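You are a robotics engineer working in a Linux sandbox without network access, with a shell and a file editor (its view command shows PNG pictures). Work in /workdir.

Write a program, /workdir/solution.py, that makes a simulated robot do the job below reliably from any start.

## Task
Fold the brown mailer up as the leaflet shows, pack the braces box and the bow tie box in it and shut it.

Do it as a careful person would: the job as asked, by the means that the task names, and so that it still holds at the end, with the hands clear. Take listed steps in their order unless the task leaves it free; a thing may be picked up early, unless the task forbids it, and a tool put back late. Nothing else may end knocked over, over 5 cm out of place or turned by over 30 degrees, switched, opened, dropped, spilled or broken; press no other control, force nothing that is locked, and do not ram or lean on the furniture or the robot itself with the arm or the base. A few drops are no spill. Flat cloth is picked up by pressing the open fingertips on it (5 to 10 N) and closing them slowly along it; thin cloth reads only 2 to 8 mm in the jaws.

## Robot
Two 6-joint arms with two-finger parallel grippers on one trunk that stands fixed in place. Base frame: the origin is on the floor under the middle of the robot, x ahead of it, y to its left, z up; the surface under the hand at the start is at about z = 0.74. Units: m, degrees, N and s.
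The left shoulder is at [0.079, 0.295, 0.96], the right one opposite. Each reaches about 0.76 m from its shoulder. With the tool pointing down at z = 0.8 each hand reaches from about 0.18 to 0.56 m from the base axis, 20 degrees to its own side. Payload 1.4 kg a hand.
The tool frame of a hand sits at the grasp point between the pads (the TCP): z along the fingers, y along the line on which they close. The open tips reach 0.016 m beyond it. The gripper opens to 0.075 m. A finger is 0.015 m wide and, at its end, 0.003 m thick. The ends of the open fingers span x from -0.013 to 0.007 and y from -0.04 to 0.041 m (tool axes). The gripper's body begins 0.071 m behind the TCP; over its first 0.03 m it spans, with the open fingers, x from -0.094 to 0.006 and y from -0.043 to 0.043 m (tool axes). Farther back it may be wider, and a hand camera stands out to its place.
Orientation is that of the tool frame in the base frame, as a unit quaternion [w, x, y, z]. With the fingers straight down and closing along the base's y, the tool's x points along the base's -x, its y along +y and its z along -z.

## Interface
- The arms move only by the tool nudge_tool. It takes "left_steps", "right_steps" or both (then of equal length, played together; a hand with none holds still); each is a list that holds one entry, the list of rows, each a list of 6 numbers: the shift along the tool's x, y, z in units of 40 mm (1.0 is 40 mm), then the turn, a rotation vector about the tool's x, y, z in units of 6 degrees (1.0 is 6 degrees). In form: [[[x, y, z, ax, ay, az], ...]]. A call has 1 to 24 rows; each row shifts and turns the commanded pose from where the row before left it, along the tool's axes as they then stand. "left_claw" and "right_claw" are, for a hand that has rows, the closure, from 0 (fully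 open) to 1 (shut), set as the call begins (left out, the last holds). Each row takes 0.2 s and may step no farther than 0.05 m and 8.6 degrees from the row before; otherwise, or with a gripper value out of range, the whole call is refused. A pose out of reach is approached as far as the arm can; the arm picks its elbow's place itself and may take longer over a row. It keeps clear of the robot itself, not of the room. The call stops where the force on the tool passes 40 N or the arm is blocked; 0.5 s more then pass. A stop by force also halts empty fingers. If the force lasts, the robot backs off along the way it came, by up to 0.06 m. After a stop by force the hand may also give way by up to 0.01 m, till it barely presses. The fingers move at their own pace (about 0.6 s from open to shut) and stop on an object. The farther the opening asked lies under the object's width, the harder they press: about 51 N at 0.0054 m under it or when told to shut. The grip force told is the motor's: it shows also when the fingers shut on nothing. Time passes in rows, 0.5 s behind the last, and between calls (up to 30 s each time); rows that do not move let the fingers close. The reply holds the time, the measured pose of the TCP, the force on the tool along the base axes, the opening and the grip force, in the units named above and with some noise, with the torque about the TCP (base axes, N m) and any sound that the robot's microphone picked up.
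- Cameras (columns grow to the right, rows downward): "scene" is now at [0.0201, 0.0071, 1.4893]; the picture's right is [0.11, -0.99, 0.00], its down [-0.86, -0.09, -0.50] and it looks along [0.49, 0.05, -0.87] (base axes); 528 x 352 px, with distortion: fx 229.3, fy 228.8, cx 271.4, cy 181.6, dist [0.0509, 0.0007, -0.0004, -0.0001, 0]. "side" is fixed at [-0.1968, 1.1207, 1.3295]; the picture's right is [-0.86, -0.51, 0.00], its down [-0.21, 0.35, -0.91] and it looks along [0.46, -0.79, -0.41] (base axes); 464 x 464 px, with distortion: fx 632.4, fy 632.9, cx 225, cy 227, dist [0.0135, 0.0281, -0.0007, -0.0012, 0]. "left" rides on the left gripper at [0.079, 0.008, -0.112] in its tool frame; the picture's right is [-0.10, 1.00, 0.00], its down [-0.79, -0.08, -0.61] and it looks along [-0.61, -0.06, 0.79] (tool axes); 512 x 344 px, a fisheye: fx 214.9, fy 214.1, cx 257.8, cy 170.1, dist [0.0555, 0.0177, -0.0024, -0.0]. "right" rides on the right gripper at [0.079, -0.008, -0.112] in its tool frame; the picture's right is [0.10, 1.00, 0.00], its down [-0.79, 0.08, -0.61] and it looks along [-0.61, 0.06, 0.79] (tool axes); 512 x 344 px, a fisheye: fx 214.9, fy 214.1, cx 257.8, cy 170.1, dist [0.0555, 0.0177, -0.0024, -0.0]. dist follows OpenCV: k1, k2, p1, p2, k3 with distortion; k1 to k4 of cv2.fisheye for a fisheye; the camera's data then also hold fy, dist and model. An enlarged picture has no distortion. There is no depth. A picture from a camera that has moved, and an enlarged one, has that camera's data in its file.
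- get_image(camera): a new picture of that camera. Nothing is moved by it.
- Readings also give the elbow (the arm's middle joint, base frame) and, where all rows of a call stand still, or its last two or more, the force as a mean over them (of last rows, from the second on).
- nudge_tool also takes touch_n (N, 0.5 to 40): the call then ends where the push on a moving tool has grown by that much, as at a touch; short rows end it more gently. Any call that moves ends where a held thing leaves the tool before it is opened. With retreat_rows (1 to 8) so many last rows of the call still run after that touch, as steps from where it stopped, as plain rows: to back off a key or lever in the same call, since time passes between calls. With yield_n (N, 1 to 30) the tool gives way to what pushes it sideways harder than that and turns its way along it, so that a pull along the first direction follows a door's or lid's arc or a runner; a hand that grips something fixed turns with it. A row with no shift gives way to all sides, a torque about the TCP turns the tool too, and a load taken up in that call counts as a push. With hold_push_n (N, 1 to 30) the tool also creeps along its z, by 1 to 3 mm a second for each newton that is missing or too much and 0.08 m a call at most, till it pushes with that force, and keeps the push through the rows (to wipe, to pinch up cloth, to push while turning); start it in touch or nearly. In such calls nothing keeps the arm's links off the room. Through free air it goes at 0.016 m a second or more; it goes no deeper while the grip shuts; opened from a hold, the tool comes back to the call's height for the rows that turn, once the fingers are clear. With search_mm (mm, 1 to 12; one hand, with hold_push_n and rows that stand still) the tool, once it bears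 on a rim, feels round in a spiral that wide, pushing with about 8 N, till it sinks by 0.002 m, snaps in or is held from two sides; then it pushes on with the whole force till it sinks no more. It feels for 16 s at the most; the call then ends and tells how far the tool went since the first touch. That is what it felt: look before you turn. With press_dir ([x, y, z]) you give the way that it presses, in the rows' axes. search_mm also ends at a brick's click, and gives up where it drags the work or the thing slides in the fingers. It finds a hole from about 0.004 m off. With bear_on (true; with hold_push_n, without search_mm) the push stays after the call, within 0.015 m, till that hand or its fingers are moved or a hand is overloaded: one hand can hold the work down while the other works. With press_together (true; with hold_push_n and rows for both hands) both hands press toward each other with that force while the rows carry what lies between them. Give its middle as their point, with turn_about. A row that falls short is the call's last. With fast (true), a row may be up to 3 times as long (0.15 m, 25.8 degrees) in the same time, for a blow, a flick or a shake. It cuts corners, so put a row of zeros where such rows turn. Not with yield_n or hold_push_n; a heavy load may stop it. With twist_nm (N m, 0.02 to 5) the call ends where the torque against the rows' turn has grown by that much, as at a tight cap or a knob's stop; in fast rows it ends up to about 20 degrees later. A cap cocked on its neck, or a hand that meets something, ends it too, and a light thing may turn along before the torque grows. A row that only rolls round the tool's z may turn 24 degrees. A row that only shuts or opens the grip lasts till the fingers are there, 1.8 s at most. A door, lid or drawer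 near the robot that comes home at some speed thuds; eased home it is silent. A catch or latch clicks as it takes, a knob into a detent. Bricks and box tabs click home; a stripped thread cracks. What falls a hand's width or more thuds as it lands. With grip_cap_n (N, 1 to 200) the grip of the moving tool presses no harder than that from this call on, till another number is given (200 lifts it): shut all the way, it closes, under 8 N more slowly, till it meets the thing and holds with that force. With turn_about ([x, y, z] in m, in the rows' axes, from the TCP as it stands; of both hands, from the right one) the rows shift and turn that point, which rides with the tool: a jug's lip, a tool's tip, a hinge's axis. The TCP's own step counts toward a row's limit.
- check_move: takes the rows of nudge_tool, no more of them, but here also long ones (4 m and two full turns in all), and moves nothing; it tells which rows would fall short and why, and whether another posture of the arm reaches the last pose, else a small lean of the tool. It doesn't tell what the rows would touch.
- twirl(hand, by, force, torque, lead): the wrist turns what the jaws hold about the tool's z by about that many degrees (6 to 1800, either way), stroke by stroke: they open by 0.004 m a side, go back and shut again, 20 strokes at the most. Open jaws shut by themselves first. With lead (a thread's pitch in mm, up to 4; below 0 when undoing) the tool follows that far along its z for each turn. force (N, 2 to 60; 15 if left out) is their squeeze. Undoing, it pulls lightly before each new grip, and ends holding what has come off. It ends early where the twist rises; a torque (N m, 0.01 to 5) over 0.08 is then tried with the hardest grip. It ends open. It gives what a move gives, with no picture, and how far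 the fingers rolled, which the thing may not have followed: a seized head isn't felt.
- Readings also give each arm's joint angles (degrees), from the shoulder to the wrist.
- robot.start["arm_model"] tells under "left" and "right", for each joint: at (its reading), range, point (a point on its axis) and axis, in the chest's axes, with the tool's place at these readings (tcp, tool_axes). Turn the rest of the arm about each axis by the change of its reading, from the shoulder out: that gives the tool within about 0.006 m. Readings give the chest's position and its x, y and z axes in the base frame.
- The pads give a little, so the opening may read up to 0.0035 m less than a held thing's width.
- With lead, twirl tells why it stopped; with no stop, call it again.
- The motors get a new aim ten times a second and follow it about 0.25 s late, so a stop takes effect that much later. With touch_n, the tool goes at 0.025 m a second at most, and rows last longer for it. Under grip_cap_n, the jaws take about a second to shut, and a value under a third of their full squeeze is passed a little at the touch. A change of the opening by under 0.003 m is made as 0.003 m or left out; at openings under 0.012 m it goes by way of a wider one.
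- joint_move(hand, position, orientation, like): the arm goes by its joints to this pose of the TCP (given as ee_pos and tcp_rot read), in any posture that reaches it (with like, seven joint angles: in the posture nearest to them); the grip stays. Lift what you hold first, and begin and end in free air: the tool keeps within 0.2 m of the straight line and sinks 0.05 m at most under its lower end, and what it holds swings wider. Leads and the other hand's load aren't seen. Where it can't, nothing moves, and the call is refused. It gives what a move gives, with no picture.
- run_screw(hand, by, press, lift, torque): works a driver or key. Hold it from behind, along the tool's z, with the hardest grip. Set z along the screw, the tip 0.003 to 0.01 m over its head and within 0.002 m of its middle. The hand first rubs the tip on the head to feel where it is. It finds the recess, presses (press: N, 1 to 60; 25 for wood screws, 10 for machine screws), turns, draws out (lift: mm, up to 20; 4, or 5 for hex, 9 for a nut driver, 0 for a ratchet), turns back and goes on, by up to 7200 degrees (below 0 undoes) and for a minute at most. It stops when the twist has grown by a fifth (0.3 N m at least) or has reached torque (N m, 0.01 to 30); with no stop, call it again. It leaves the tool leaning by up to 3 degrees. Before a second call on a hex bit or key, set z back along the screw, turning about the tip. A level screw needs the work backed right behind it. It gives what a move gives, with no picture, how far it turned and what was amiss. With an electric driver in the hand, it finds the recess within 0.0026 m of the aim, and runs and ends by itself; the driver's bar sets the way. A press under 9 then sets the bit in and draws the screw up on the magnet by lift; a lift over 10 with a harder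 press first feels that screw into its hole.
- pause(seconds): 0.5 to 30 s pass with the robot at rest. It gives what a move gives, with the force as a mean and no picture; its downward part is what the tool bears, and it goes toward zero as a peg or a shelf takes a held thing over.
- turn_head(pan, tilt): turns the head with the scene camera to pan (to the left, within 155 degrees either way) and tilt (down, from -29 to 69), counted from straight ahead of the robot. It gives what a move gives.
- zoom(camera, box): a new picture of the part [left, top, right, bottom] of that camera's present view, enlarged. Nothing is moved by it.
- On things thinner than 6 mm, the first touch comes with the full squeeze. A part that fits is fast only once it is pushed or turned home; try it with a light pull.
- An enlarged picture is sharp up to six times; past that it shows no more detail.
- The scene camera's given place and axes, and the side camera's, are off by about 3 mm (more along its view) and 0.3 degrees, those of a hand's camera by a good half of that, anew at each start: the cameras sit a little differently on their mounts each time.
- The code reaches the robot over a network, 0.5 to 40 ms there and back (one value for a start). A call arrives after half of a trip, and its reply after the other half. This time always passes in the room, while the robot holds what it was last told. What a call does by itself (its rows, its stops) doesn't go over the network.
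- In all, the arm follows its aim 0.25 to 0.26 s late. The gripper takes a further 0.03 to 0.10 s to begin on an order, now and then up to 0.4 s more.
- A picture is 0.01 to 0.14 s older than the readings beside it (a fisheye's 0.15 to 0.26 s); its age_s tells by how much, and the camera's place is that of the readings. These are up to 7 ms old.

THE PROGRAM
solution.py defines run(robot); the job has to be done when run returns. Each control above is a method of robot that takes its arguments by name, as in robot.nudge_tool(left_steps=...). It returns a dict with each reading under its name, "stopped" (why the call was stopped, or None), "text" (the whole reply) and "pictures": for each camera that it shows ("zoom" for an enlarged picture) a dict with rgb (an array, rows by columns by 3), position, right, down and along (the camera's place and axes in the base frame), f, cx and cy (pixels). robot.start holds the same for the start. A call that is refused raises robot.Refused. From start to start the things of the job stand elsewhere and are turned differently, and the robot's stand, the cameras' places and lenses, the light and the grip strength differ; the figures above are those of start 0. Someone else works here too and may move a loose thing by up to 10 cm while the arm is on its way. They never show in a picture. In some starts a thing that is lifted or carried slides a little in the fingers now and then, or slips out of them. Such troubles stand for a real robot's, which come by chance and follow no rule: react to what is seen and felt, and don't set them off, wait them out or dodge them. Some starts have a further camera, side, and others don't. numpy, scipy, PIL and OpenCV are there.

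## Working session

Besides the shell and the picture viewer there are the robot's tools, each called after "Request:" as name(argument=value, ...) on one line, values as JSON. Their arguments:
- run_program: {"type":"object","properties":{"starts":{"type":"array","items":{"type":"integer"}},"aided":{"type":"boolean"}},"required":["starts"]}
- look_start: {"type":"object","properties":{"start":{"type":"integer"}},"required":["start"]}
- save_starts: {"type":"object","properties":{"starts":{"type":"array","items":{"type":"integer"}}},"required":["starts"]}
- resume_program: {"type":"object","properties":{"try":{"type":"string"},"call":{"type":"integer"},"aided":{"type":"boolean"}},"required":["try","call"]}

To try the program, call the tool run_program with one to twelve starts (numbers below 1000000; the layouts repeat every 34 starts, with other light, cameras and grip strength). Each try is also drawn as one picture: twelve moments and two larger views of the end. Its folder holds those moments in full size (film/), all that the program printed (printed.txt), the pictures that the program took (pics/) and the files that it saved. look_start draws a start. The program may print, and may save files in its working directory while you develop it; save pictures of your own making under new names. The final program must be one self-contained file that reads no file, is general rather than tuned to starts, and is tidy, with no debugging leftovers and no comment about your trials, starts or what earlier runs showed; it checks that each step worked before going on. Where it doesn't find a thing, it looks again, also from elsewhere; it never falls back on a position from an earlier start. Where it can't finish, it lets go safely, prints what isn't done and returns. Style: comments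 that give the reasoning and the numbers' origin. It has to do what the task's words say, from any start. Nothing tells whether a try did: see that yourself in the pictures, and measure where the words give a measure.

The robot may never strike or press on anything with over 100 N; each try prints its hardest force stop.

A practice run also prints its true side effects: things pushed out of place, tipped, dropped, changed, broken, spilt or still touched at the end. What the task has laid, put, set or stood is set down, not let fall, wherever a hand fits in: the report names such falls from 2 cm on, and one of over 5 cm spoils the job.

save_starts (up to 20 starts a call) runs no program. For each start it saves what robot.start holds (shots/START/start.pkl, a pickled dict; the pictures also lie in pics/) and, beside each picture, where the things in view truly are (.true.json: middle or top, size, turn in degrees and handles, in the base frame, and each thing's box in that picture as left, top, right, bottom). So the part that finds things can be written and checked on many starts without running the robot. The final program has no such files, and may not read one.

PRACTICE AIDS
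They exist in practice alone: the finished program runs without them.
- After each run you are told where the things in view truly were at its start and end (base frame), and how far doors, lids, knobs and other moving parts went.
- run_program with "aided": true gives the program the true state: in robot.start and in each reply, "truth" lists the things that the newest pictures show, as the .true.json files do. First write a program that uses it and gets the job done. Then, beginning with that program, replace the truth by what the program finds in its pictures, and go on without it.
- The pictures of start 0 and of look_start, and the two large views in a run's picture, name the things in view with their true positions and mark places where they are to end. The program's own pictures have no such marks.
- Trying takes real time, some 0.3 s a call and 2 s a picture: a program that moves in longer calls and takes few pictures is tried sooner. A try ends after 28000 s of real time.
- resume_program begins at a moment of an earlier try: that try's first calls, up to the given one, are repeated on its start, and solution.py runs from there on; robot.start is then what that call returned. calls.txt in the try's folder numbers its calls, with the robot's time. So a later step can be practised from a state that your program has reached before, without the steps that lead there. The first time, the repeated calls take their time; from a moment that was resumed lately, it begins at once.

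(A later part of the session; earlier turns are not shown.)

```bash
cd /workdir; cat src/job.py
```

```text
from see import *
# ---
SIDE = {"left": -1, "right": 1}  # the sign of each hand's side in the mailer's frame
OTHER = {"left": "right", "right": "left"}
DOWN = np.diag([-1.0, 1.0, -1.0])
BALANCE = Pose((0, 45, 0))  # the point of the flat blank about which it needs least room to turn
# Where a finger may press on the blank's right half, at least 25 mm inside its outline.
FINGER_SPOTS = [(0, -80), (60, -85), (110, -80), (50, 0), (100, 0), (140, 0), (185, 0), (50, 85), (110, 80), (0, 150),
                (50, 150), (100, 175), (40, 200), (40, 245)]
CREASE_RANGES = {"front": (0, 110), "back": (0, 110), "lid": (-70, 92), "tuck": (-10, 87), "ear": (-60, 110),
                 "wing": (-20, 94), "outer wall": (0, 100), "wall top": (0, 100), "inner wall": (0, 110)}


def plan_cells(points):
    return np.round((points[:, :2] - PLAN[0, 0]) / GRID).astype(np.int32)[:, ::-1].copy()


class Job:
    def __init__(self, robot):
        self.hands, self.folds, self.scene_error, self.goods = Hands(robot), {}, Pose(), {}
        self.arms, self.series, self.locked = self.hands.arms, [], set()
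        self.near, self.far = 300, 620  # the free part of the table, until it has been measured

    def rest(self, *hands):
        for hand in hands or HANDS:
            self.hands.jump(hand, self.leaning(hand, vec(300, -440 * SIDE[hand], 1000), 20))

    def leaning(self, hand, tip, lean):
        """The pose with the finger ends at this place in which the tool leans toward its own shoulder."""
        away = tip - self.arms[hand].points[0]
        R = rot(np.degrees(np.arctan2(away[1], away[0])) * UP) @ rot((0, -lean, 0)) @ DOWN
        return Pose(tip - R @ TIP, R)

    def scene(self, around=None, radius=0):
        """A picture from the head, enlarged to this radius around a point if one is given."""
        if around is None:
            self.wide = cam = Camera(self.hands.call("get_image", camera="scene")["pictures"]["scene"])
        else:
            (u, v), (rows, columns) = self.wide.project(around)[0], self.wide.green.shape
            r = radius * self.wide.f[0] / np.linalg.norm(around - self.wide.pose.p)
            window = np.clip([u - 1.3 * r, v - r, u + 1.3 * r, v + r], 0, [columns, rows] * 2)
            cam = Camera(self.hands.call("zoom", camera="scene", box=window.tolist())["pictures"]["zoom"])
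        cam.pose = self.scene_error * cam.pose
        return cam

    def track(self, *creases):
        """Measures where the mailer is now, and the angles of the creases named."""
        self.view = cam = self.scene(self.box * (0, 50, 30), 250)
        ranges = {c: next(r for name, r in CREASE_RANGES.items() if c.endswith(name)) for c in creases
                  if not ("wall" in c and c.split()[0] in self.locked)}
        self.box, angles = MailerFit(cam, self.near, self.far).measure(self.folds, self.box, ranges)
        self.folds.update(angles)
        DUMP(self, cam, angles)  # DEV

    def survey(self):
        """Finds the blank, the goods and the free part of the table."""
        self.rest()
        self.look_ahead()
        self.find_blank()
        for name in GOODS:
            self.find_goods(name)
        cam = self.wide
        things = [cam.cover(mailer_shape({}), self.box)] + [cam.cover(goods_shape(n), p) for n, p in self.goods.items()]
        free = cam.plan(np.maximum(cam.table, cv2.dilate(sum(things), np.ones((7, 7)))), TABLE) > 0.5
        self.free = cv2.morphologyEx(free.astype(np.uint8), cv2.MORPH_OPEN, np.ones((5, 5)))
        x, y = PLAN.transpose(2, 0, 1)
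        self.near = np.percentile(np.where(self.free, x, 1000).min(0)[abs(y[0]) < 400], 70)
        self.far = np.percentile(np.where(self.free, x, 0).max(0)[abs(y[0]) < 260], 10)
        log('  near', self.near, 'far', self.far)  # DEV

    def glances(self):
        """Pictures from the head: straight ahead, then to either side with that side's hand drawn in."""
        yield self.scene()
        for hand in HANDS:
            self.hands.jump(hand, self.leaning(hand, vec(280, -230 * SIDE[hand], 1040), 20))
            self.hands.call("turn_head", pan=-30 * SIDE[hand], tilt=52)
            cam = self.scene()
            self.rest(hand)
            self.look_ahead()
            yield cam

    def look_ahead(self):
        self.hands.call("turn_head", pan=0, tilt=60)
        self.scene()

    def locate(self, name, shape):
        """Where a thing lies on the table. In full view it scores 0.5 to 0.95, and other spots under 0.15."""
        for cam in self.glances():
            score, pose = cam.search(name, shape)
            log('  locate', name, round(score, 2), pose and pose.p)  # DEV
            if score > 0.25:
                return cam.fit(name, shape, pose)
        raise Stopped(f"the {name} is nowhere to be seen on the table")

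    def find_blank(self):
        self.box = self.locate("mailer", mailer_shape({}))
        self.track()

    def find_goods(self, name):
        self.goods[name] = self.locate(name, goods_shape(name))

    def viewpoints(self, arm, count):
        """Poses over the blank from which the hand's camera sees it, as unlike each other as can be."""
        found = []
        for dx, dy in ((-60, 60), (40, 60), (-60, -40), (40, -40), (0, 0)):
            for yaw in range(-160, 161, 40):
                for tilt in ((0, 0, 0), (0, 35, 0), (35, 0, 0), (-35, 0, 0), (0, -25, 0)):
                    pose = Pose(self.box.p + (dx, dy * arm.side, 110), rot(yaw * UP) @ DOWN @ rot(tilt))
                    eye, sight = pose * (79, 0, -112), pose.R @ (-0.61, 0, 0.79)
                    spot = eye + sight * (TABLE - eye[2]) / min(sight[2], -0.01)
                    if (sight[2] < -0.55 and np.linalg.norm(spot - self.box * (0, 30, 0)) < 120
                            and (pose * (-44, 0, -190))[0] > 240 and arm.ease(pose) > 8):
                        found.append((arm.joints_for(pose, arm.first_guess(pose))[0], pose))
        spread = np.array([q for q, _ in found]) * (2, 2, 2, 1, 1, 0.5)
        chosen = [np.linalg.norm(spread - spread.mean(0), axis=1).argmin()]
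        while len(chosen) < count:
            chosen.append(np.linalg.norm(spread[:, None] - spread[chosen], axis=2).min(1).argmax())
        return [found[i][1] for i in sorted(chosen, key=lambda i: found[i][0][5])]

    def calibrate(self):
        """Measures the arms' errors with the flat blank as the target, and ties the head's camera to them."""
        for _ in range(3):
            sights, before = [], self.box
            for hand, arm in self.arms.items():
                for pose in self.viewpoints(arm, 8):
                    self.hands.jump(hand, pose)
                    sight = self.hand_view(hand)
                    if sight.match(self.box):
                        sights.append(sight)
                self.rest(hand)
            self.find_blank()
            log('  sights', [sum(s.arm is arm for s in sights) for arm in self.arms.values()])  # DEV
            if self.lies_at(before, 4, 1.5) and all(sum(s.arm is arm for s in sights) >= 4 for arm in self.arms.values()):
                break
        else:
            raise Stopped("the hands' cameras did not get a steady view of the blank")
        self.series.append((sights, self.box))
        box, misfit = calibrate(self.arms, self.series)
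        log('  cal', round(misfit, 2), [len(s) for s, _ in self.series], box.p, box.yaw, T())  # DEV
        shift, self.box = box * self.box.inv(), box
        self.scene_error, self.goods = shift * self.scene_error, {n: shift * p for n, p in self.goods.items()}
        self.rest()

    def lies_at(self, goal, distance=12, angle=4):
        off = goal.inv() * self.box
        return np.hypot(*off.p[:2]) < distance and abs(off.yaw) < angle

    def way(self, hand, point, tilt=0, lean=0, yaw=0, roll=0, push=(0, 0, 0), finger=0):
        """A waypoint in the mailer's frame, given for the right hand and mirrored for the left.

        The tool stands on the point with its camera toward the robot. It then rolls about itself, leans toward the
        robot, tilts toward its own side and swings round toward the robot by yaw. finger is how far outward of the
        middle of the jaws the spot lies that is put on the point.
        """
        s = SIDE[hand]
        R = self.box.R @ rot(-s * yaw * UP) @ rot((0, s * tilt, 0)) @ rot((lean, 0, 0)) @ axes(-UP, (s * sin(roll), -cos(roll), 0))
        tip = self.box * (vec(*point) * (s, 1, 1))
        return Pose(tip - R @ (TIP - (0, s * finger, 0)), R), self.box.R @ (vec(*push) * (s, 1, 1))

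    def staging(self, hand, pose, back, up, out):
        """Poses in free air: behind and above this one, moved ahead or back to where the arm is most at ease, then outward."""
        poses = [(pose * Pose((0, 0, -back))).shifted((ahead, 0, up)) for ahead in (0, up / 2, -up / 2)]
        above = max(poses, key=lambda p: min(self.arms[hand].ease(p), 20))
        return [above] + [above.shifted((0, -out * SIDE[hand], 0))] * (out > 0)

    def approach(self, hand, way, gap=0, back=50, up=60, out=0):
        """Brings a hand from its rest to a waypoint, from behind and above."""
        *nearer, first = self.staging(hand, way[0], back, up, out)
        if abs(self.arms[hand].gap - gap) > 20:
            self.go(hand, self.arms[hand].aim, gap=gap, grip_cap_n=200)
        self.hands.jump(hand, first)
        self.go(hand, *nearer, way[0] * Pose((0, 0, -10)), way, gap=gap, grip_cap_n=200)

    def withdraw(self, hand, back=50, up=60, out=0, **options):
        pose = self.arms[hand].aim
        self.go(hand, pose, pose * Pose((0, 0, -back)), *self.staging(hand, pose, back, up, out), **options)
        self.rest(hand)

    def go(self, hand, *ways, gap=None, **options):
        return self.hands.move({hand: list(ways)}, gaps={} if gap is None else {hand: gap}, **options)

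    def hand_view(self, hand):
        self.hands.call("pause", seconds=0.5)
        return Sight(self.arms[hand], self.hands.call("get_image", camera=hand)["pictures"][hand])

    # ---- Sliding things about

    def slide(self, strokes):
        """Presses the finger ends on the first of their points and draws them through the others.

        Card grips the fingers no better than it grips the table (both about 0.45), so it follows them only by
        some 70 percent, and pressing harder than 7 N merely jams the leaning tool.
        """
        def way(hand, point, lift=0, push=(0, 0, 0)):
            reach = np.linalg.norm((point - self.arms[hand].points[0])[:2])
            return self.leaning(hand, point + lift * UP, np.interp(reach, (510, 620), (25, 45))), vec(*push)

        for hand, points in strokes.items():
            self.hands.jump(hand, way(hand, points[0], 110)[0])
        self.hands.move({h: way(h, p[0], 12) for h, p in strokes.items()}, gaps=dict.fromkeys(strokes, 0))
        with suppress(Stopped):  # a jam only ends the stroke early
            self.hands.move({h: [way(h, p[0]), way(h, p[0], 0, -6 * UP)]
                             + [way(h, b, 0, 6 * (0.45 * unit(b - a + 1e-6) - UP)) for a, b in zip(p, p[1:])]
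                             for h, p in strokes.items()}, step=10)
        self.hands.move({h: [self.arms[h].pose.shifted(z * UP) for z in (15, 110)] for h in strokes}, step=40)
        self.rest(*strokes)

    def can_slide(self, hand, points):
        """Which of these paths (paths by points by 3) a hand can follow with its tool leaning by 25 degrees."""
        away = (points - self.arms[hand].points[0])[..., :2]
        reach = np.linalg.norm(away, axis=-1)
        camera_x = points[..., 0] - 150 * away[..., 0] / reach
        return ((reach > 240) & (reach < 535) & (camera_x > 185) & (points[..., 0] > self.near + 15)).all(-1)

    def blank_strokes(self, goal):
        """The two fingers' paths that bring the blank farthest toward the goal."""
        spots = np.array([(s * x, y, CARD) for x, y in FINGER_SPOTS for s in (1, -1)])
        here, there = self.box * BALANCE, goal * BALANCE
        best = 0, None
        for share in (1.35, 1, 0.7, 0.5, 0.35, 0.2):
            paths = np.stack([here.towards(there, t) * BALANCE.inv() * spots for t in np.linspace(0, share, 7)], 1)
            left, right = paths[self.can_slide("left", paths)], paths[self.can_slide("right", paths)]
            apart = left[:, None] - right
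            span = np.linalg.norm(apart[:, :, 0], axis=-1)
            score = share * np.minimum(span, 330) * (apart[..., 1].min(-1) > 150)
            if score.size and score.max() > best[0]:
                i, j = np.unravel_index(score.argmax(), score.shape)
                best = score.max(), {"left": left[i], "right": right[j]}
        if best[1]:
            return best[1]
        paths = np.stack([here.shifted(t * (there.p - here.p)) * BALANCE.inv() * spots for t in np.linspace(0, 1, 4)], 1)
        for hand in HANDS:
            for path in sorted(paths[self.can_slide(hand, paths)], key=lambda p: np.linalg.norm(p[0] - here.p)):
                return {hand: path}
        raise Stopped("the blank lies out of reach")

    def work_place(self, most=420):
        """Lid away from the robot, the front wall (117 mm) on the table and the tuck flap (280 mm) short of the leaflet."""
        return on_table(np.clip(min(max(self.near + 115, 372), self.far - 292), 330, most), 0, -90)

    def place_blank(self):
        goal = self.work_place()
        for _ in range(16):
            if self.lies_at(goal, 22, 8):
                return
            self.slide(self.blank_strokes(goal))
            self.find_blank()
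        raise Stopped("the blank could not be slid to the working place")

    # ---- Carrying the goods

    def plan_carry(self, name, routes):
        """The easiest (hand, grasp in the box's frame, route) for the first route, a list of the box's poses, that has a fair one."""
        pose = self.goods[name]
        grasps = []
        for hand, arm in self.arms.items():
            for flip in (0, 180):
                for lean in (15, 0, 28, -15, 38, -28):
                    R = rot(flip * UP) @ rot((0, -lean, 0)) @ DOWN
                    grasp = Pose(5 * UP - R @ TIP, R)
                    ease = min(arm.ease((pose * grasp).shifted(z * UP)) for z in (0, 80))
                    if ease > 3:
                        grasps.append((min(ease, 15), lean, hand, grasp))
        for route in routes:
            rated = []
            for turned in (route, [stop * Pose(R=rot(180 * UP)) for stop in route]):
                stops = [pose.towards(turned[0], t) for t in (0.25, 0.5, 0.75)] + turned
                rated += [(min(ease, *[self.arms[hand].ease(stop * grasp) for stop in stops]) - abs(lean - 15) / 20, hand, grasp, turned)
                          for ease, lean, hand, grasp in grasps]
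            best = max(rated, key=lambda r: r[0], default=[0])
            if best[0] > 1:
                return best[1:]

    def pick(self, name, routes):
        for _ in range(5):
            plan = self.plan_carry(name, routes)
            if not plan:
                self.draw_nearer(name)
                continue
            hand, grasp, _ = plan
            before = self.goods[name]
            self.hands.jump(hand, (before * grasp).shifted(80 * UP))
            self.go(hand, self.arms[hand].aim, gap=75)
            cam = self.hand_view(hand).cam
            score, pose = cam.search(name, goods_shape(name))
            off = before.inv() * cam.fit(name, goods_shape(name), pose or before)
            log('  near by', name, round(score, 2), off.p, round(off.yaw))  # DEV
            if abs(wrap(off.yaw)) > 90:
                off = off * Pose(R=rot(180 * UP))
            if score > 0.25 and np.linalg.norm(off.p) < 15 and abs(off.yaw) < 10:
                pose = before * off * grasp
                self.go(hand, pose.shifted(25 * UP))
                self.go(hand, pose, step=6, touch_n=10)
                self.go(hand, self.arms[hand].aim, gap=0, grip_cap_n=20)
                log('  gap', self.arms[hand].gap)  # DEV
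                if self.holds(hand, name):
                    return plan
                self.go(hand, self.arms[hand].aim, gap=75)
                self.go(hand, pose.shifted(80 * UP))
            self.rest(hand)
            self.find_goods(name)
        raise Stopped(f"the {name} could not be picked up")

    def draw_nearer(self, name):
        top = self.goods[name] * (0, 0, GOODS[name][2])
        hand = "left" if top[1] > 0 else "right"
        way = vec(420, -370 * SIDE[hand], top[2]) - top
        self.slide({hand: [top, top + unit(way) * min(110, np.linalg.norm(way))]})
        self.find_goods(name)

    def holds(self, hand, name):
        return abs(self.arms[hand].gap - GOODS[name][1] + 1.5) < 5

    def parking_spots(self, name):
        """Places for a box beside the work, clear of the blank's way there and of the other box, nearest first."""
        goal = self.work_place()
        taken = (self.free == 0).astype(np.uint8)
        taken[(abs(PLAN[..., 1]) < 310) & (PLAN[..., 0] < goal.p[0] + 300)] = 1
        solids = [(self.box * BALANCE).towards(goal * BALANCE, t) * BALANCE.inv() * plate
                  for t in np.linspace(0, 1, 12) for plate in PLATES.values()]
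        for solid in solids + [p * goods_shape(n)[0] for n, p in self.goods.items() if n != name]:
            cv2.fillConvexPoly(taken, cv2.convexHull(plan_cells(solid)), 1)
        room = GRID * cv2.distanceTransform(1 - taken, cv2.DIST_L2, 5)

        def clearance(pose):
            cells = plan_cells(pose * goods_shape(name)[0])
            return room[cells[:, 1].clip(0, len(room) - 1), cells[:, 0].clip(0, room.shape[1] - 1)].min()

        here = self.goods[name]
        if clearance(here) > 20:
            return []
        spots = [on_table(x, y, 0) for x in range(310, 500, 30) for y in range(-560, 561, 15)]
        spots.sort(key=lambda p: np.linalg.norm(p.p - here.p) + 20 * max(0, 35 - clearance(p)))
        return spots[:12]

    def carry(self, hand, name, *ways, **options):
        """Moves a box in the jaws; false where it was lost or met something."""
        return not self.go(hand, *ways, carrying=True, **options)["stopped"] and self.holds(hand, name)

    def lower(self, hand, name):
        """Sets a box that is still in the jaws down where it is."""
        arm = self.arms[hand]
        if self.holds(hand, name):
            self.go(hand, arm.aim.shifted((TABLE - (arm.aim * TIP)[2]) * UP), step=5, touch_n=6)

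    def park(self, name):
        for _ in range(4):
            spots = self.parking_spots(name)
            if not spots:
                return
            hand, grasp, (_, target) = self.pick(name, [[spot.shifted(80 * UP), spot] for spot in spots])
            arm = self.arms[hand]
            if self.carry(hand, name, arm.aim.shifted(14 * UP), (target * grasp).shifted(14 * UP), step=20):
                self.go(hand, (target * grasp, -2 * UP), step=5)
            else:
                self.lower(hand, name)
            self.go(hand, arm.aim, gap=75)
            self.go(hand, arm.aim.shifted(80 * UP))
            self.rest(hand)
            self.find_goods(name)
        raise Stopped(f"the {name} could not be put out of the way")
```

```bash
cd /workdir; cat src/fold.py
```

```text
from job import *
# ---
def on_panel(panel, point, folds):
    """Where a point of the flat blank's right half lies at these crease angles."""
    return panel_poses(folds)[panel] * point


class Folder(Job):
    def hold(self, hand, point, tilt, lean, roll=92, gap=0, force=28, height=CARD):
        """Presses the card on the table with the finger ends."""
        def way(z, force=0):
            return self.way(hand, (*point, height + z), tilt, lean, roll=roll, push=-force * UP)

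        self.approach(hand, way(12), gap, back=113 - height, up=20)
        self.go(hand, way(0), way(-2, force), step=5)
        log('  hold', self.finger_place(hand), self.arms[hand].force)  # DEV

    def release(self, hand):
        self.withdraw(hand, back=max(50, 860 - self.arms[hand].pose.p[2]), up=20)

    def wait(self, seconds):
        self.hands.call("pause", seconds=seconds)

    def finger_place(self, hand, finger=0):
        """Where the finger ends are in the mailer's frame, mirrored for the left hand; finger as in way."""
        s = SIDE[hand]
        return self.box.inv() * (self.arms[hand].pose * (TIP - (0, s * finger, 0))) * (s, 1, 1)

    def pinches(self, hand):
        """One layer of card reads 2.1 mm between the pads."""
        return 1 < self.arms[hand].gap < 4

    def on_flap(self, hand, outer, bend, depth=28, lean=15, y=0):
        """The waypoint with a side flap's inner wall between the jaws, its outer wall raised and its top bent so far."""
        folds = {"right outer wall": outer, "right wall top": bend - min(bend / 2, 12), "right inner wall": min(bend / 2, 12)}
        return self.way(hand, on_panel("right inner wall", (217 - depth, y, CARD / 2), folds), 90 - outer - bend, lean)

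    def scoop_side(self, hand):
        """Gets the edge of a side flap that lies flat between the jaws."""
        def edge(out, z, tilt=8, push=0, down=0):
            return self.way(hand, origin + (out, 0, z), tilt, 15 * ramp(tilt, 10, 55), push=(-push, 0, -down), finger=30)

        origin = vec(217, 0, 0)
        self.approach(hand, edge(12, 15), gap=60)
        self.go(hand, edge(12, -6), step=4)
        origin[2] = self.finger_place(hand, 30)[2]
        for lift in range(2):
            self.go(hand, edge(8, 0, down=1.5), edge(-3, 0, push=4, down=1.5), step=2)
            origin[0] = self.finger_place(hand, 30)[0]
            self.go(hand, edge(0, 0, push=4.5), edge(-2, 26, 3, 4), step=3)
            log('  lifted', origin, T('ro', 'rt', 'ri', 'lo', 'lt', 'li'))  # DEV
            if not lift:
                self.go(hand, edge(0, 3, push=3), edge(8, 0), step=3)
        self.go(hand, edge(-4, 26, 30, 4), edge(-11, 26, 45, 2), edge(-28, 22, 55), step=4, turn=4)

    def pinch_side(self, hand, **grip):
        for _ in range(4):
            if self.folds.get(hand + " wall top", 0) < 10:
                self.scoop_side(hand)
            else:
                self.approach(hand, self.way(hand, (232, 0, 7), 55, 15, finger=30), gap=60)
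                self.go(hand, self.way(hand, (189, 0, 7), 55, 15, finger=30), step=8)
            self.go(hand, self.on_flap(hand, 8, 27, **grip), gap=14, step=8)
            self.go(hand, self.on_flap(hand, 8, 27, **grip), gap=0, grip_cap_n=200)
            log('  pinched', self.arms[hand].gap, T('ro', 'rt', 'ri', 'lo', 'lt', 'li'))  # DEV
            if self.pinches(hand):
                return
            self.go(hand, self.arms[hand].aim, gap=24)
            self.withdraw(hand)
        raise Stopped(f"the {hand} side flap could not be picked up")

    def cock_side(self, hand):
        self.hold(OTHER[hand], (25, 5), 20, 3, force=18)
        self.pinch_side(hand)
        self.release(OTHER[hand])
        self.hold(OTHER[hand], (-132, 0), 40, 5)
        self.go(hand, *[self.on_flap(hand, 7, b) for b in (35, 50, 65)], step=8)
        self.wait(2)
        self.go(hand, *[self.on_flap(hand, 0, b) for b in (55, 35)], step=8)
        self.folds[hand + " wall top"] = 27
        self.let_go_side(hand)
        self.release(OTHER[hand])

    def let_go_side(self, hand):
        self.go(hand, self.arms[hand].aim, gap=10)
        self.go(hand, self.on_flap(hand, 0, 30))
        self.go(hand, self.on_flap(hand, 0, 30), gap=24)
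        self.withdraw(hand)

    def start_wall(self, wall):
        """The left hand keeps the wall on the table while the right tips the floor up by its side flap."""
        s = 1 if wall == "back" else -1
        grip = dict(lean=8 + 22 * s, y=10)

        def tipped(*angles):
            flat = self.on_flap("right", 0, 38, **grip)[0]
            return [turn_about(self.box * (0, s * 56.5, CARD / 2), self.box.R @ (-s * a, 0, 0)) * flat for a in angles]

        self.hold("left", (-10, s * 76), 20, 3)
        self.pinch_side("right", **grip)
        self.go("right", *tipped(*range(0, 65, 8)), step=10)
        self.wait(4)
        log('  tipped', T('F', 'B', 'lid', 'ro', 'rt', 'ri'))  # DEV
        self.go("right", *tipped(50, 38, 26), step=15)
        self.release("left")
        self.go("right", *tipped(12, 0), step=10)
        self.folds[wall] = 25
        self.let_go_side("right")

    def shift(self, hand, grip, goal):
        end = goal * self.box.inv() * grip
        self.go(hand, grip, grip.shifted(3.5 * UP), end.shifted(3.5 * UP), end, step=10, turn=2)
        self.box = goal

    def bring(self, goal):
        """Carries the mailer to a working place by its right side, be that still a flap or a wall by now."""
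        for _ in range(3):
            if self.lies_at(goal):
                return
            if "right" in self.locked:
                self.grip_side("right")
                self.shift("right", self.on_side_wall("right", 42, 0, -14, 48)[0], goal)
                self.let_go_wall("right")
            else:
                self.pinch_side("right")
                self.shift("right", self.on_flap("right", 0, 35)[0], goal)
                self.let_go_side("right")
            self.track()

    def fold_back(self):
        def behind(angle, force=0, out=0, radius=None):
            t, folds = ramp(angle, 32, 136), {"back": angle, "lid": 12 * ramp(angle, 30, 55) * (force > 0) * (radius is None)}
            push = rot((min(angle + 20, 168), 0, 0)) @ (force * UP)
            spot = on_panel("lid", (62 + out, 56.5 + (radius or 175 - 62 * t), -4), folds)
            return self.way("left", spot, 62 - 14 * t - out / 8, yaw=14 - 39 * t + out / 5, roll=20 * t - 20, push=push)

        start = self.folds["back"] - 8
        self.hold("right", (148, -5), 48, 0, gap=70)
        self.approach("left", behind(start, out=45))
        self.go("left", behind(start), *[behind(a, 2 + 2 * ramp(a, 100, 137)) for a in np.linspace(start + 8, 137, 12)], step=12)
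        self.go("left", behind(132, 4, radius=80), behind(134, 7, radius=46), behind(145, 14, radius=46), behind(153, 22, radius=46), step=8)
        self.wait(13)
        log('  bent', self.finger_place('left'), self.arms['left'].force, T('B', 'lid', 'lw', 'rw', 'rbe', 'ro'))  # DEV
        self.go("left", behind(135, radius=46), *[behind(a) for a in (115, 100, 85, 75)], behind(75, out=85), step=20)
        self.withdraw("left")
        self.release("right")
        self.folds.update({"back": 89, "left back ear": -22, "right back ear": -22})

    def fold_front(self):
        def behind(angle, force=0, radius=46):
            t = ramp(angle, 30, 137)
            spot = on_panel("front", (64, -56.5 - radius, -3), {"front": angle})
            return self.way("left", spot, 42 + 19 * t, yaw=55 - 25 * t, roll=140 - 135 * t, push=rot((-angle - 15, 0, 0)) @ (force * UP))

        self.hold("right", (8, 25), 22, 16, 105)
        self.approach("left", behind(8, radius=62), back=20, up=80)
        self.go("left", behind(8, radius=50), *[behind(a, 5 * ramp(a, 10, 40) + 2 * ramp(a, 100, 137)) for a in np.linspace(15, 137, 12)],
                behind(145, 14), behind(156, 22), step=6)
        self.wait(13)
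        log('  bent', self.finger_place('left'), self.arms['left'].force, T('F', 'lfe', 'rfe'))  # DEV
        self.go("left", *[behind(a) for a in (135, 115, 95, 78)], step=15)
        self.withdraw("left", back=10, up=80)
        self.release("right")
        self.folds.update({"front": 87, "left front ear": -10, "right front ear": -10})

    def fold_ear(self, hand, wall):
        ear, s = f"right {wall} ear", 1 if wall == "back" else -1
        first, last = {"front": ((41, 80, 12), (60, 10, 19)), "back": ((52, -20, 20), (57, 32, 0))}[wall]

        def behind(angle, force=0, out=0):
            frame = panel_poses({wall: self.folds[wall] + force, ear: angle})[ear]
            tilt, yaw, roll = first + (vec(*last) - first) * ramp(angle, 0, 135)
            return self.way(hand, frame * (89.8 + 37, s * (56.5 + 17), -3) + (out, 0, 0), tilt, 0, yaw, roll, frame.R @ (force * UP))

        self.approach(hand, behind(-45, out=32), back=25, up=50)
        self.go(hand, behind(-45), *[behind(a, 3.5 * ramp(a, -20, 10)) for a in np.linspace(-20, 142, 11)], step=8)
        self.wait(7)
        log('  bent', T(hand[0] + wall[0] + 'e', 'F', 'B'))  # DEV
        self.go(hand, *[behind(a) for a in (115, 90, 65)], step=12)
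        self.withdraw(hand, back=40, up=50)
        self.folds[f"{hand} {wall} ear"], self.folds[wall] = 84, 81

    def straighten(self, hand, wall):
        """Pushing an ear past square has leant its wall outward, where the crease's friction keeps it."""
        s, stance, back = {"front": (-1, (48, 0, 85, 30), 20), "back": (1, (68, 0, -10, 10), 60)}[wall]

        def behind(angle, out=0, force=0):
            frame = panel_poses({wall: angle})[wall]
            return self.way(hand, frame * (76 + out, s * (56.5 + 41), -5), *stance, frame.R @ (force * UP))

        self.approach(hand, behind(60, 25), back=back, up=55 - back / 2)
        self.go(hand, behind(60), behind(80, 0, 1), behind(95, 0, 3), step=6)
        log('  pushed', T('F', 'B'))  # DEV
        self.go(hand, behind(70), behind(70, 25), step=12)
        self.withdraw(hand, back=back, up=55 - back / 2)
        self.folds[wall] = 89

    def turn_ear(self, hand, wall):
        self.hold(OTHER[hand], (20, 32), 14, 24)
        self.fold_ear(hand, wall)
        if hand == "right":
            self.straighten(hand, wall)
        self.release(OTHER[hand])

    def raise_side(self, hand):
        grip = dict(lean=30, y=-12)
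        if hand == "right":
            self.hold("left", (28, 28), 32, 20, force=20)
        else:
            self.grip_side("right", 21, 33)
        self.pinch_side(hand, **grip)
        self.go(hand, *[self.on_flap(hand, a, 30 - a / 4.5, **grip) for a in range(20, 81, 12)], step=10)
        self.wait(4)
        log('  raised', T(*[hand[0] + k for k in ('o', 't', 'i', 'fe', 'be')], 'F', 'B'))  # DEV
        bend = self.folds.get(hand + " wall top", 0)
        self.go(hand, *[self.on_flap(hand, a, bend, **grip) for a in (60, 42)], step=12)
        self.go(hand, self.arms[hand].aim, gap=20)
        self.go(hand, self.on_flap(hand, 42, bend, depth=-25, **grip), step=15)
        log('  let go', T(*[hand[0] + k for k in ('o', 't', 'i', 'fe', 'be')], 'F', 'B'))  # DEV
        self.folds[hand + " outer wall"] = 42

    def roll_side(self, hand):
        def spot(outer, bend, radius, off=0):
            top = min(bend * 0.9, 92)
            frame = panel_poses({"right outer wall": outer, "right wall top": top, "right inner wall": bend - top})["right inner wall"]
            return frame * (161.1 + radius, 0, -off), frame.R @ UP

        def over(outer, bend, radius, gap, off=0, force=0):
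            point, inward = spot(outer, bend, radius, off)
            tilt = np.interp(outer + bend, (40, 80, 180, 250), (56, 33, 20, 0))
            t = ramp(outer + bend, 115, 205)
            return self.way(hand, point + (0, 26 * t, 0), tilt, 33 + 17 * t, push=force * inward, finger=-gap / 2)

        outer, bend = self.folds[hand + " outer wall"], self.folds.get(hand + " wall top", 0)
        self.go(hand, over(outer, bend, 84, 20, 26), over(outer, bend, 32, 20, 18), over(55, 28, 32, 20, 3, 3), gap=20, step=12)
        self.go(hand, *[over(o, b, 32, 62, 3, 3) for o, b in ((72, 34), (90, 40), (90, 55), (90, 72))], over(90, 90, 38, 62, 0, 4),
                gap=62, step=8)
        for bend in (100, 112, 124, 136, 148, 160):
            gap = 97 - spot(90, bend, 42)[0][0]
            self.go(hand, over(90, bend, 42, gap, 0, 3 * ramp(bend, 170, 100)), gap=gap, step=5)
        log('  rolled', T(*[hand[0] + k for k in ('o', 't', 'i', 'fe', 'be')], 'F', 'B'))  # DEV

    def lock_side(self, hand):
        def astride(gap, height=26, force=0):
            return self.way(hand, (96 - gap / 2, 26, height), 0, 50, push=-force * UP)

        k = [hand[0] + k for k in ('o', 't', 'i')]  # DEV
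        clicks = self.hands.clicks
        self.go(hand, astride(26), gap=26, step=6)
        if hand == "left":
            self.let_go_wall("right")
        else:
            self.release("left")
        for gap in (21, 16, 12):
            self.go(hand, astride(gap), gap=gap, step=6)
        for squeeze in (12, 12, 8, 20):
            self.go(hand, astride(12, 22), gap=0, grip_cap_n=squeeze)
            self.wait(1)
            with suppress(Stopped):
                for force, gap in ((4, None), (10, None), (16, None), (22, None), (14, None), (14, 14)):
                    if self.hands.clicks < clicks + 2:
                        self.go(hand, astride(12, 12, force), gap=gap, step=3)
                        log('  pressed', force, round(self.arms[hand].gap, 1), self.finger_place(hand), self.arms[hand].force, A(*k), T('F', 'B'), self.hands.clicks - clicks)  # DEV
            self.go(hand, astride(12, 22), step=5)
            if self.hands.clicks >= clicks + 2:
                self.locked.add(hand)
                # The wall clamps the ears, which squares the walls that they hang on.
                self.folds.update(front=90, back=89, lid=0)
                break
        self.folds.update({f"{hand} {name}": 90 for name in ("outer wall", "wall top", "inner wall", "front ear", "back ear")})
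        self.let_go_wall(hand)

    def fold_side(self, hand):
        self.raise_side(hand)
        self.roll_side(hand)
        self.lock_side(hand)

    def on_side_wall(self, hand, height=21, force=0, y=0, lean=33):
        return self.way(hand, (90.5, y, height), 0, lean, push=-force * UP)

    def grip_side(self, hand, height=42, lean=48):
        self.approach(hand, self.on_side_wall(hand, height, 0, -14, lean), gap=30, back=25, up=45, out=60)
        self.go(hand, self.arms[hand].aim, gap=0, grip_cap_n=200)
        self.go(hand, self.on_side_wall(hand, height, 15, -14, lean))
        log('  grip', self.arms[hand].gap, self.finger_place(hand), T())  # DEV

    def let_go_wall(self, hand):
        self.go(hand, self.arms[hand].aim)
        self.go(hand, self.arms[hand].aim, gap=30)
        self.withdraw(hand, back=25, up=45, out=60)

    def fold_wing(self, hand):
        def behind(angle, force=0, out=0, gap=60):
            """The near finger behind the wing; the far one ends up behind the lid."""
            lid = self.folds.get("lid", 0) + np.interp(angle, (0, 30, 90, 127, 140), (0, 7, 2, -4, 0)) * (force > 0)
            frame = panel_poses({"back": 89, "lid": lid, "right wing": angle})["right wing"]
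            pose, push = self.way(hand, frame * (82 + 36, 117.5 + 45, -2) + (out, 0, 0), 59, 0, -3, -90, frame.R @ (force * UP))
            return pose.shifted(self.box.R @ (0, gap / 2, 0)), push

        k = ('B', 'lid', 'tuck', hand[0] + 'w')  # DEV
        self.grip_side(OTHER[hand])
        self.approach(hand, behind(-25, out=35), gap=60, back=30, up=15)
        self.go(hand, behind(-25), *[behind(a, 1 + 3 * ramp(a, 0, 20)) for a in np.linspace(0, 127, 9)], step=8)
        log('  pushed', T(*k))  # DEV
        for angle, gap in ((137, 42), (147, 29), (160, 14)):
            self.go(hand, behind(angle, 2, gap=gap), gap=gap, step=5)
            log('  ', gap, self.arms[hand].gap, self.finger_place(hand), T(*k))  # DEV
        self.wait(7)
        log('  bent', T(*k))  # DEV
        self.go(hand, behind(127), *[behind(a) for a in (100, 70)], gap=60, step=12)
        self.folds[hand + " wing"] = 94
        self.withdraw(hand, back=60, up=20)
        self.let_go_wall(OTHER[hand])

    def fold_tuck(self):
        def pinch(lid, tuck):
            frame = self.box * panel_poses({"back": 89, "lid": lid, "tuck": tuck})["tuck"]
            R = frame.R @ axes((-cos(54), -sin(54), 0), (sin(54), -cos(54), 0))
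            return Pose(frame * (10, 227.2 + 33, CARD / 2) - R @ TIP, R)

        self.grip_side("left")
        self.approach("right", (pinch(0, 0), np.zeros(3)), gap=40, back=60, up=20)
        self.go("right", pinch(0, 0), gap=0, grip_cap_n=200)
        log('  pinched', self.arms["right"].gap, T('B', 'lid', 'tuck'))  # DEV
        if not self.pinches("right"):
            raise Stopped("the fingers missed the tuck flap")
        self.go("right", *[pinch(-80 * ramp(a, 0, 110), a) for a in np.linspace(12, 146, 12)], step=10)
        log('  bent', T('B', 'lid', 'tuck', 'rw', 'lw'))  # DEV
        self.wait(7)
        log('  bent', T('B', 'lid', 'tuck', 'rw', 'lw'))  # DEV
        self.go("right", pinch(-70, 125), pinch(-58, 105), pinch(-45, 85), step=10)
        self.go("right", pinch(-45, 85), gap=24)
        self.folds.update(lid=-45, tuck=85)
        self.withdraw("right", back=60, up=20)
        self.let_go_wall("left")
```

```bash
cd /workdir; cat src/arm.py; cat dev/harness.py; cat dev/S
```

```text
from geom import *
# ---
TIP = vec(1.5, 0, 16)  # the middle of the finger ends, in the tool's frame
JOINTS = [0, 1, 3, 4, 5, 6]  # the third of the seven entries is a dummy
STIFFNESS = vec(300, 350, 300, 14, 14, 9)  # N m per rad, from force readings against lag
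# Error model of an arm, as (mean, spread): joint zeros, camera mount (shift, turn),
# shoulder mount (shift, turn) and the give of four joints per N m of their own weight.
ERROR_MEAN = np.r_[np.zeros(6), 0, 0, 1, 0, -0.1, 0, 0, 0, -2.5, 0, -1.05, 0, 0.03, 0.12, 0.53, 0.85]
ERROR_SPREAD = np.r_[1, 1, 1, 2.5, 2.5, 2.5, 2, 2, 2, .15, .15, .15, 6, 4, 2, .2, .3, .2, .03, .06, .12, .2]


class Arm:
    def __init__(self, name, start):
        model, chest = start["arm_model"][name], 1000 * vec(*start["chest position"])
        self.name, self.side = name, 1 if name == "left" else -1
        self.zero = np.array(model["at"])[JOINTS]
        self.low, self.high = np.array(model["range"])[JOINTS].T
        self.points = 1000 * np.array(model["point"])[JOINTS] + chest
        self.axes = np.array([unit(model["axis"][j]) for j in JOINTS])
        self.tool = Pose(1000 * np.array(model["tcp"]) + chest, square_up(np.array(model["tool_axes"]).T))
        self.error = ERROR_MEAN.copy()

    def chain(self, q):
        R, t, A, P = np.eye(3), np.zeros(3), np.zeros((6, 3)), np.zeros((6, 3))
        for j, turn in enumerate(self.axes * (q - self.zero)[:, None]):
            A[j], P[j] = R @ self.axes[j], R @ self.points[j] + t
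            R = R @ rot(turn)
            t = P[j] - R @ self.points[j]
        return Pose(t, R) * self.tool, A, P

    def solve(self, pose, q, rounds=40):
        """Joint angles for a pose, and by how much it is missed (mm; 1 degree counts as 2.6)."""
        for _ in range(rounds):
            now, A, P = self.chain(q)
            e = np.r_[pose.p - now.p, 150 * np.radians(rotvec(pose.R @ now.R.T))]
            if e @ e < 1e-3:
                break
            J = np.vstack([np.cross(A, now.p - P).T, 150 * A.T])
            dq = np.degrees(np.linalg.solve(J.T @ J + 10 * np.eye(6), J.T @ e))
            q = np.clip(q + dq * min(1, 25 / np.abs(dq).max()), self.low - 10, self.high + 10)
        return q, np.linalg.norm(e)

    def weight_torque(self, q):
        tool, A, P = self.chain(q)
        centres = np.vstack([(P[1:5] + P[2:6]) / 2, tool * (-35, 0, -100)])
        masses = vec(1.4, 1.0, 0.45, 0.4, 0.75)
        return vec(*[A[j] @ np.cross(masses[j - 1:] @ (centres[j - 1:] - P[j]), -9.81e-3 * UP) for j in range(1, 5)])

    def bend(self, torque, error):
        return error[:6] + np.r_[0, error[18:] * torque, 0]

    def mount(self, error):
        return turn_about(self.points[0], error[15:18]).shifted(error[12:15])

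    def true_pose(self, q, error=None, torque=None):
        error = self.error if error is None else error
        torque = self.weight_torque(q) if torque is None else torque
        return self.mount(error) * self.chain(q + self.bend(torque, error))[0]

    def joints_for(self, pose, q):
        """The readings at which the tool truly is at this pose, and the miss."""
        q, miss = self.solve(self.mount(self.error).inv() * pose, q)
        return q - self.bend(self.weight_torque(q), self.error), miss

    def margin(self, q):
        return min((q - self.low).min(), (self.high - q).min())

    def limited(self, q):
        """The same place of the finger ends with the wrist's joints inside their limits: the tool's slant gives way."""
        tip, q = self.chain(q)[0] * TIP, np.clip(q, self.low + 2, self.high - 2)
        for _ in range(3):
            tool, A, P = self.chain(q)
            q[:3] += np.degrees(np.linalg.lstsq(np.cross(A, tool * TIP - P)[:3].T, tip - tool * TIP, rcond=0.01)[0])
        return q

    def first_guess(self, pose):
        d = pose.p - self.points[0]
        return vec(np.degrees(np.arctan2(d[1], d[0])) * self.axes[0, 2], 35, 85, 60, 90, 0)

    def ease(self, pose):
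        """How far, in degrees or mm, the arm stays from its limits and from the robot's shoulder plate."""
        q, miss = self.joints_for(pose, self.first_guess(pose))
        # The camera and the wrist, with their radii; the plate ends at x = 160 and lies between z = 834 and 900.
        x, _, z = (pose * [(84, 0, -118), (-44, 0, -165), (-44, 0, -240)]).T
        plate = np.hypot(np.maximum(x - 160, 0), np.maximum(abs(z - 867) - 33, 0)) - (25, 50, 50)
        # Below 32 degrees of bend the elbow is too near straight to follow a path.
        return min(self.margin(q), q[2] - 32, plate.min()) - 100 * (miss > 1)

    def give(self, q, force):
        """Joint lead with which the finger ends push with this force."""
        tool, A, P = self.chain(q)
        return np.degrees(np.cross(A, tool * TIP - P) @ force / 1000 / STIFFNESS)

    def read(self, reply):
        w, x, y, z = reply[self.name + "_tcp_rot"]
        reading = Pose(1000 * vec(*reply[self.name + "_ee_pos"]), Rotation.from_quat([x, y, z, w]).as_matrix())
        self.reading = reading
        self.q = self.solve(reading, np.array(reply[self.name + "_joint angles"])[JOINTS])[0]
        self.force = vec(*reply[self.name + "_ft_force"])
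        self.gap = 1000 * reply[self.name + "_finger_gap"]

    @property
    def pose(self):
        return self.true_pose(self.q)


class Stopped(Exception):
    pass


class Hands:
    """Moves the arms along paths given in true poses."""
    clicks = 0

    def __init__(self, robot):
        self.robot = robot
        self.arms = {h: Arm(h, robot.start) for h in HANDS}
        for arm in self.arms.values():
            arm.read(robot.start)
            self.forget_aim(arm)

    def forget_aim(self, arm):
        arm.command, arm.aim, arm.aim_q, arm.push = arm.reading, arm.pose, arm.q, np.zeros(3)

    def call(self, name, **arguments):
        try:
            reply = getattr(self.robot, name)(**arguments)
        except self.robot.Refused as refusal:
            raise Stopped(f"{name} was refused: {refusal}") from None
        self.clicks += len(re.findall(r"\bclick\b", "".join(re.findall("heard:.*", reply["text"]))))
        if "left_ee_pos" in reply:
            for arm in self.arms.values():
                arm.read(reply)
        return reply

    def jump(self, hand, pose):
        arm = self.arms[hand]
        q = arm.limited(arm.joints_for(pose, arm.first_guess(pose))[0])
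        command = arm.chain(q)[0]
        x, y, z, w = Rotation.from_matrix(command.R).as_quat()
        reply = self.call("joint_move", hand=hand, position=(command.p / 1000).tolist(), orientation=[w, x, y, z],
                          like=np.insert(q, 2, 0).tolist())
        if reply["stopped"]:
            for arm in self.arms.values():
                self.forget_aim(arm)
            raise Stopped(reply["stopped"])
        arm.command, arm.aim, arm.aim_q, arm.push = command, pose, q, np.zeros(3)

    def rows(self, paths, step, turn):
        """For each hand the steps through its waypoints, as (command, pose, joint angles, push, waypoint's number)."""
        rows = {h: [] for h in paths}
        last = {h: (self.arms[h].aim, self.arms[h].push) for h in paths}
        q = {h: self.arms[h].aim_q for h in paths}
        for i, goals in enumerate(zip(*paths.values())):
            goal = dict(zip(paths, goals))
            n = max(max(np.linalg.norm(goal[h][0].p - last[h][0].p) / step,
                        np.linalg.norm(rotvec(last[h][0].R.T @ goal[h][0].R)) / turn,
                        np.linalg.norm(goal[h][1] - last[h][1]) / 3, 1) for h in paths)
            n = int(np.ceil(n - 1e-6))
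            for h in paths:
                arm, shift = self.arms[h], Pose(TIP)
                for t in np.arange(1, n + 1) / n:
                    pose = (last[h][0] * shift).towards(goal[h][0] * shift, t) * shift.inv()
                    push = (1 - t) * last[h][1] + t * np.asarray(goal[h][1], float)
                    q[h], miss = arm.joints_for(pose, q[h])
                    if miss > 1 or arm.margin(q[h]) < -9:
                        raise Stopped(f"the {h} hand cannot reach there")
                    rows[h].append((arm.chain(arm.limited(q[h]) + arm.give(q[h], push))[0], pose, q[h], push, i))
            last = goal
        return rows

    def move(self, paths, step=25, turn=7, gaps={}, carrying=False, restarts=4, **options):
        """paths: for each hand a list of poses or of (pose, force); the hands pass their n-th entries together."""
        paths = {h: [w if isinstance(w, tuple) else (w, np.zeros(3)) for w in (p if isinstance(p, list) else [p])]
                 for h, p in paths.items()}
        rows = self.rows(paths, step, turn)
        numbers = [row[-1] for row in next(iter(rows.values()))]
        for first in range(0, len(numbers), 24):
            arguments = dict(options)
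            for h in paths:
                arm, steps = self.arms[h], []
                for command, arm.aim, arm.aim_q, arm.push, _ in rows[h][first:first + 24]:
                    d = arm.command.inv() * command
                    steps.append(np.r_[d.p / 40, rotvec(d.R) / 6].tolist())
                    arm.command = command
                arguments[h + "_steps"] = [steps]
                if h in gaps:
                    arguments[h + "_claw"] = float(np.clip(1 - gaps[h] / 75, 0, 1))
            reply = self.call("nudge_tool", **arguments)
            stop = reply["stopped"]
            if not stop:
                continue
            # A stop drops the commands of both hands to where they are, so one that holds the work must press anew.
            holder = {h: (arm.aim, arm.push * (0.8 if f"({h} hand): the force" in stop else 1))
                      for h, arm in self.arms.items() if h not in paths and arm.aim * TIP @ UP < TABLE + 200}
            for arm in self.arms.values():
                self.forget_aim(arm)
            if holder and restarts:
                self.move(holder, step, restarts=0)
            # Card that springs off the fingers counts as a lost load; that and a stop for the holder's sake do no harm.
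            harmless = "held thing left" in stop or any(f"({h} hand)" in stop for h in holder)
            row = re.search(r"row (\d+)", stop)
            if carrying or "touch_n" in options and not harmless:
                break
            if not (harmless and row):
                raise Stopped(stop)
            if not restarts:
                break
            done = numbers[min(first + int(row[1]), len(numbers)) - 1]
            return self.move({h: p[done:] for h, p in paths.items()}, step, turn, gaps, False, restarts - 1, **options)
        return reply
import sys,os,pickle,re,builtins; sys.path[:0]=['/workdir/src','/workdir/dev']
import dbg
from dbg import log,Spy,start_no
from pack import *
def drive(robot,resume=None,until=None,extra=None,tries=1):
    """resume=(try,checkpoint); until: last step; extra: function of the job run after that"""
    r=Spy(robot); builtins.log=log; builtins.R=r
    import pack; pack.TRIES=tries
    if resume:
        n,j=pickle.load(open(f'/workdir/runs/{resume[0]}/ck_{resume[1]}.pkl','rb')); r.n=n; j.hands.robot=r; j.__class__=Packer
        if not hasattr(j,'locked'): j.locked=set()
        if 'dry' in os.getcwd(): robot.load(j)
    else: j=Packer(r)
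    builtins.J=j
    if 'dry' in os.getcwd():
        import drypatch; drypatch.patch(Job)
    if resume: j.track()
    def steps():
        skip=resume and (resume[2] if len(resume)>2 else resume[1])
        for name,*s in plan(j):
            if not skip: yield name,*s
            if name==skip: skip=None
            if name==until: break
        if extra: yield 'extra',extra,j
    for name,f,*a in steps():
        try: f(*a)
        except (Stopped,robot.Refused) as e:
            log('STOPPED',name,e,where_from(e))
            if 'dry' in os.getcwd(): print('STOPPED',name,e,where_from(e))
            return
        for ss,_ in getattr(j,'series',[]):
            for s_ in ss: s_.cam=None
        j.hands.robot=None; w=j.wide; j.wide=slim(w); vw=j.view; j.view=None; pickle.dump((r.n,j),open(f'ck_{name}.pkl','wb')); j.hands.robot=r; j.wide=w; j.view=vw
        log('==',name,'call',r.n,'t',round(r.last.get('time',0)))
def A(*ks): return ' '.join(f"{k}={R.a(k):.1f}" for k in ks if any(dbg.AB.get(n)==k for n in R.T))
def handsnap(hand,name,P,rad):
    if 'dry' in os.getcwd(): return
    s=J.hand_view(hand); c=s.cam; P=J.box*vec(*P); u,v=c.project(P)[0]; r=rad*c.f[0]/np.linalg.norm(P-c.pose.p); H,W=c.rgb.shape[:2]
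    p=R.zoom(camera=hand,box=[float(max(0,u-1.5*r)),float(max(0,v-r)),float(min(W,u+1.5*r)),float(min(H,v+r))])['pictures']['zoom']; cv2.imwrite(name+'.png',p['rgb'][:,:,::-1])
def T(*ks):
    t=R.T.get('brown mailer')
    return (f"[{t['centre'][0]*1000:.0f},{t['centre'][1]*1000:.0f},{t['centre'][2]*1000-741:.0f} y{t['yaw']:.0f} t{t['tilt']}] " if t else '')+' '.join(f"{k}={R.a(k):.0f}" for k in ks if any(dbg.AB.get(n)==k for n in R.T))
def snap(name,cam='side',P=(0,0,50),rad=170):
    if cam=='side' and 'side' not in R.start['pictures']: cam='scene'
    if 'dry' not in os.getcwd(): R.snap(cam,None if cam in HANDS else J.box*vec(*P),rad,name)
builtins.T=T; builtins.A=A; builtins.snap=snap
def cheat(j,off=(7.5,-3)):
    if 'dry' in os.getcwd(): return
    R.get_image(camera='scene'); t=R.T['brown mailer']; j.box=on_table(t['centre'][0]*1000+off[0],t['centre'][1]*1000+off[1],t['yaw'])
builtins.handsnap=handsnap
def DUMP(j,cam,angles={}):
    t=R.T.get('brown mailer')
    ab={n.replace('front wall','front').replace('back wall','back').replace('lid wing','wing').replace('tuck flap','tuck'):(n,k) for n,k in dbg.AB.items()}
    log('  track',np.r_[j.box.p[:2],j.box.yaw],T(),' '.join(f"{ab[c][1]}={a:.0f}"+(f"/{R.T[ab[c][0]]['now']:.0f}" if ab[c][0] in R.T else '') for c,a in angles.items()))
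    if not t: return
    pickle.dump(dict(rgb=cam.rgb,f=cam.f,centre=cam.centre,pose=cam.pose,box=j.box,folds=dict(j.folds),true=t,seen=list(R.seen),
        angles={n.replace('front wall','front').replace('back wall','back').replace('lid wing','wing').replace('tuck flap','tuck'):R.T[n]['now'] for n in R.T if n in dbg.AB},
        goods={n:R.T.get(n) for n in GOODS}),open(f'd_{R.n:03d}.pkl','wb'))
builtins.DUMP=DUMP

def slim(c):
    import copy; c=copy.copy(c); c.green_red=c.blue_red=c.table=c.looks_like=None; return c
import traceback
builtins.where_from=lambda e:[f'{x.name}:{x.lineno}' for x in traceback.extract_tb(e.__traceback__)][1:-1]
NAMES='survey calibrate park1 park2 place recal cock start_front start_back back front ear_left_front ear_right_front ear_left_back ear_right_back side_right side_left wing_right wing_left tuck pack1 pack2 close'.split()
def plan(j):
    for n,(_,*s) in zip(NAMES,j.steps()): yield n,*s
#!/bin/bash
# usage: S RUN regex  -> matching log lines of each start of that run
cd /workdir; for d in $(ls -d runs/$1_start* | sort -t t -k3 -n); do echo "[${d##*start}] $(grep -E '^==' $d/log.txt | tail -1 | cut -c4-) $(grep -E STOPPED $d/log.txt | cut -c1-200) $(grep -A40 Traceback $d/printed.txt | grep -E 'Error' | tail -1)"; [ -n "$2" ] && grep -E "$2" $d/log.txt | cut -c1-${W:-150}; done
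exit 0
```

```bash
cd /workdir; sed -n '/== close/,$p' runs/089_start13/log.txt | cut -c1-200 | head -60; echo; sed -n '/== close/,$p' runs/089_start16/log.txt | cut -c1-200 | head -60
```

```text
(no output)
```

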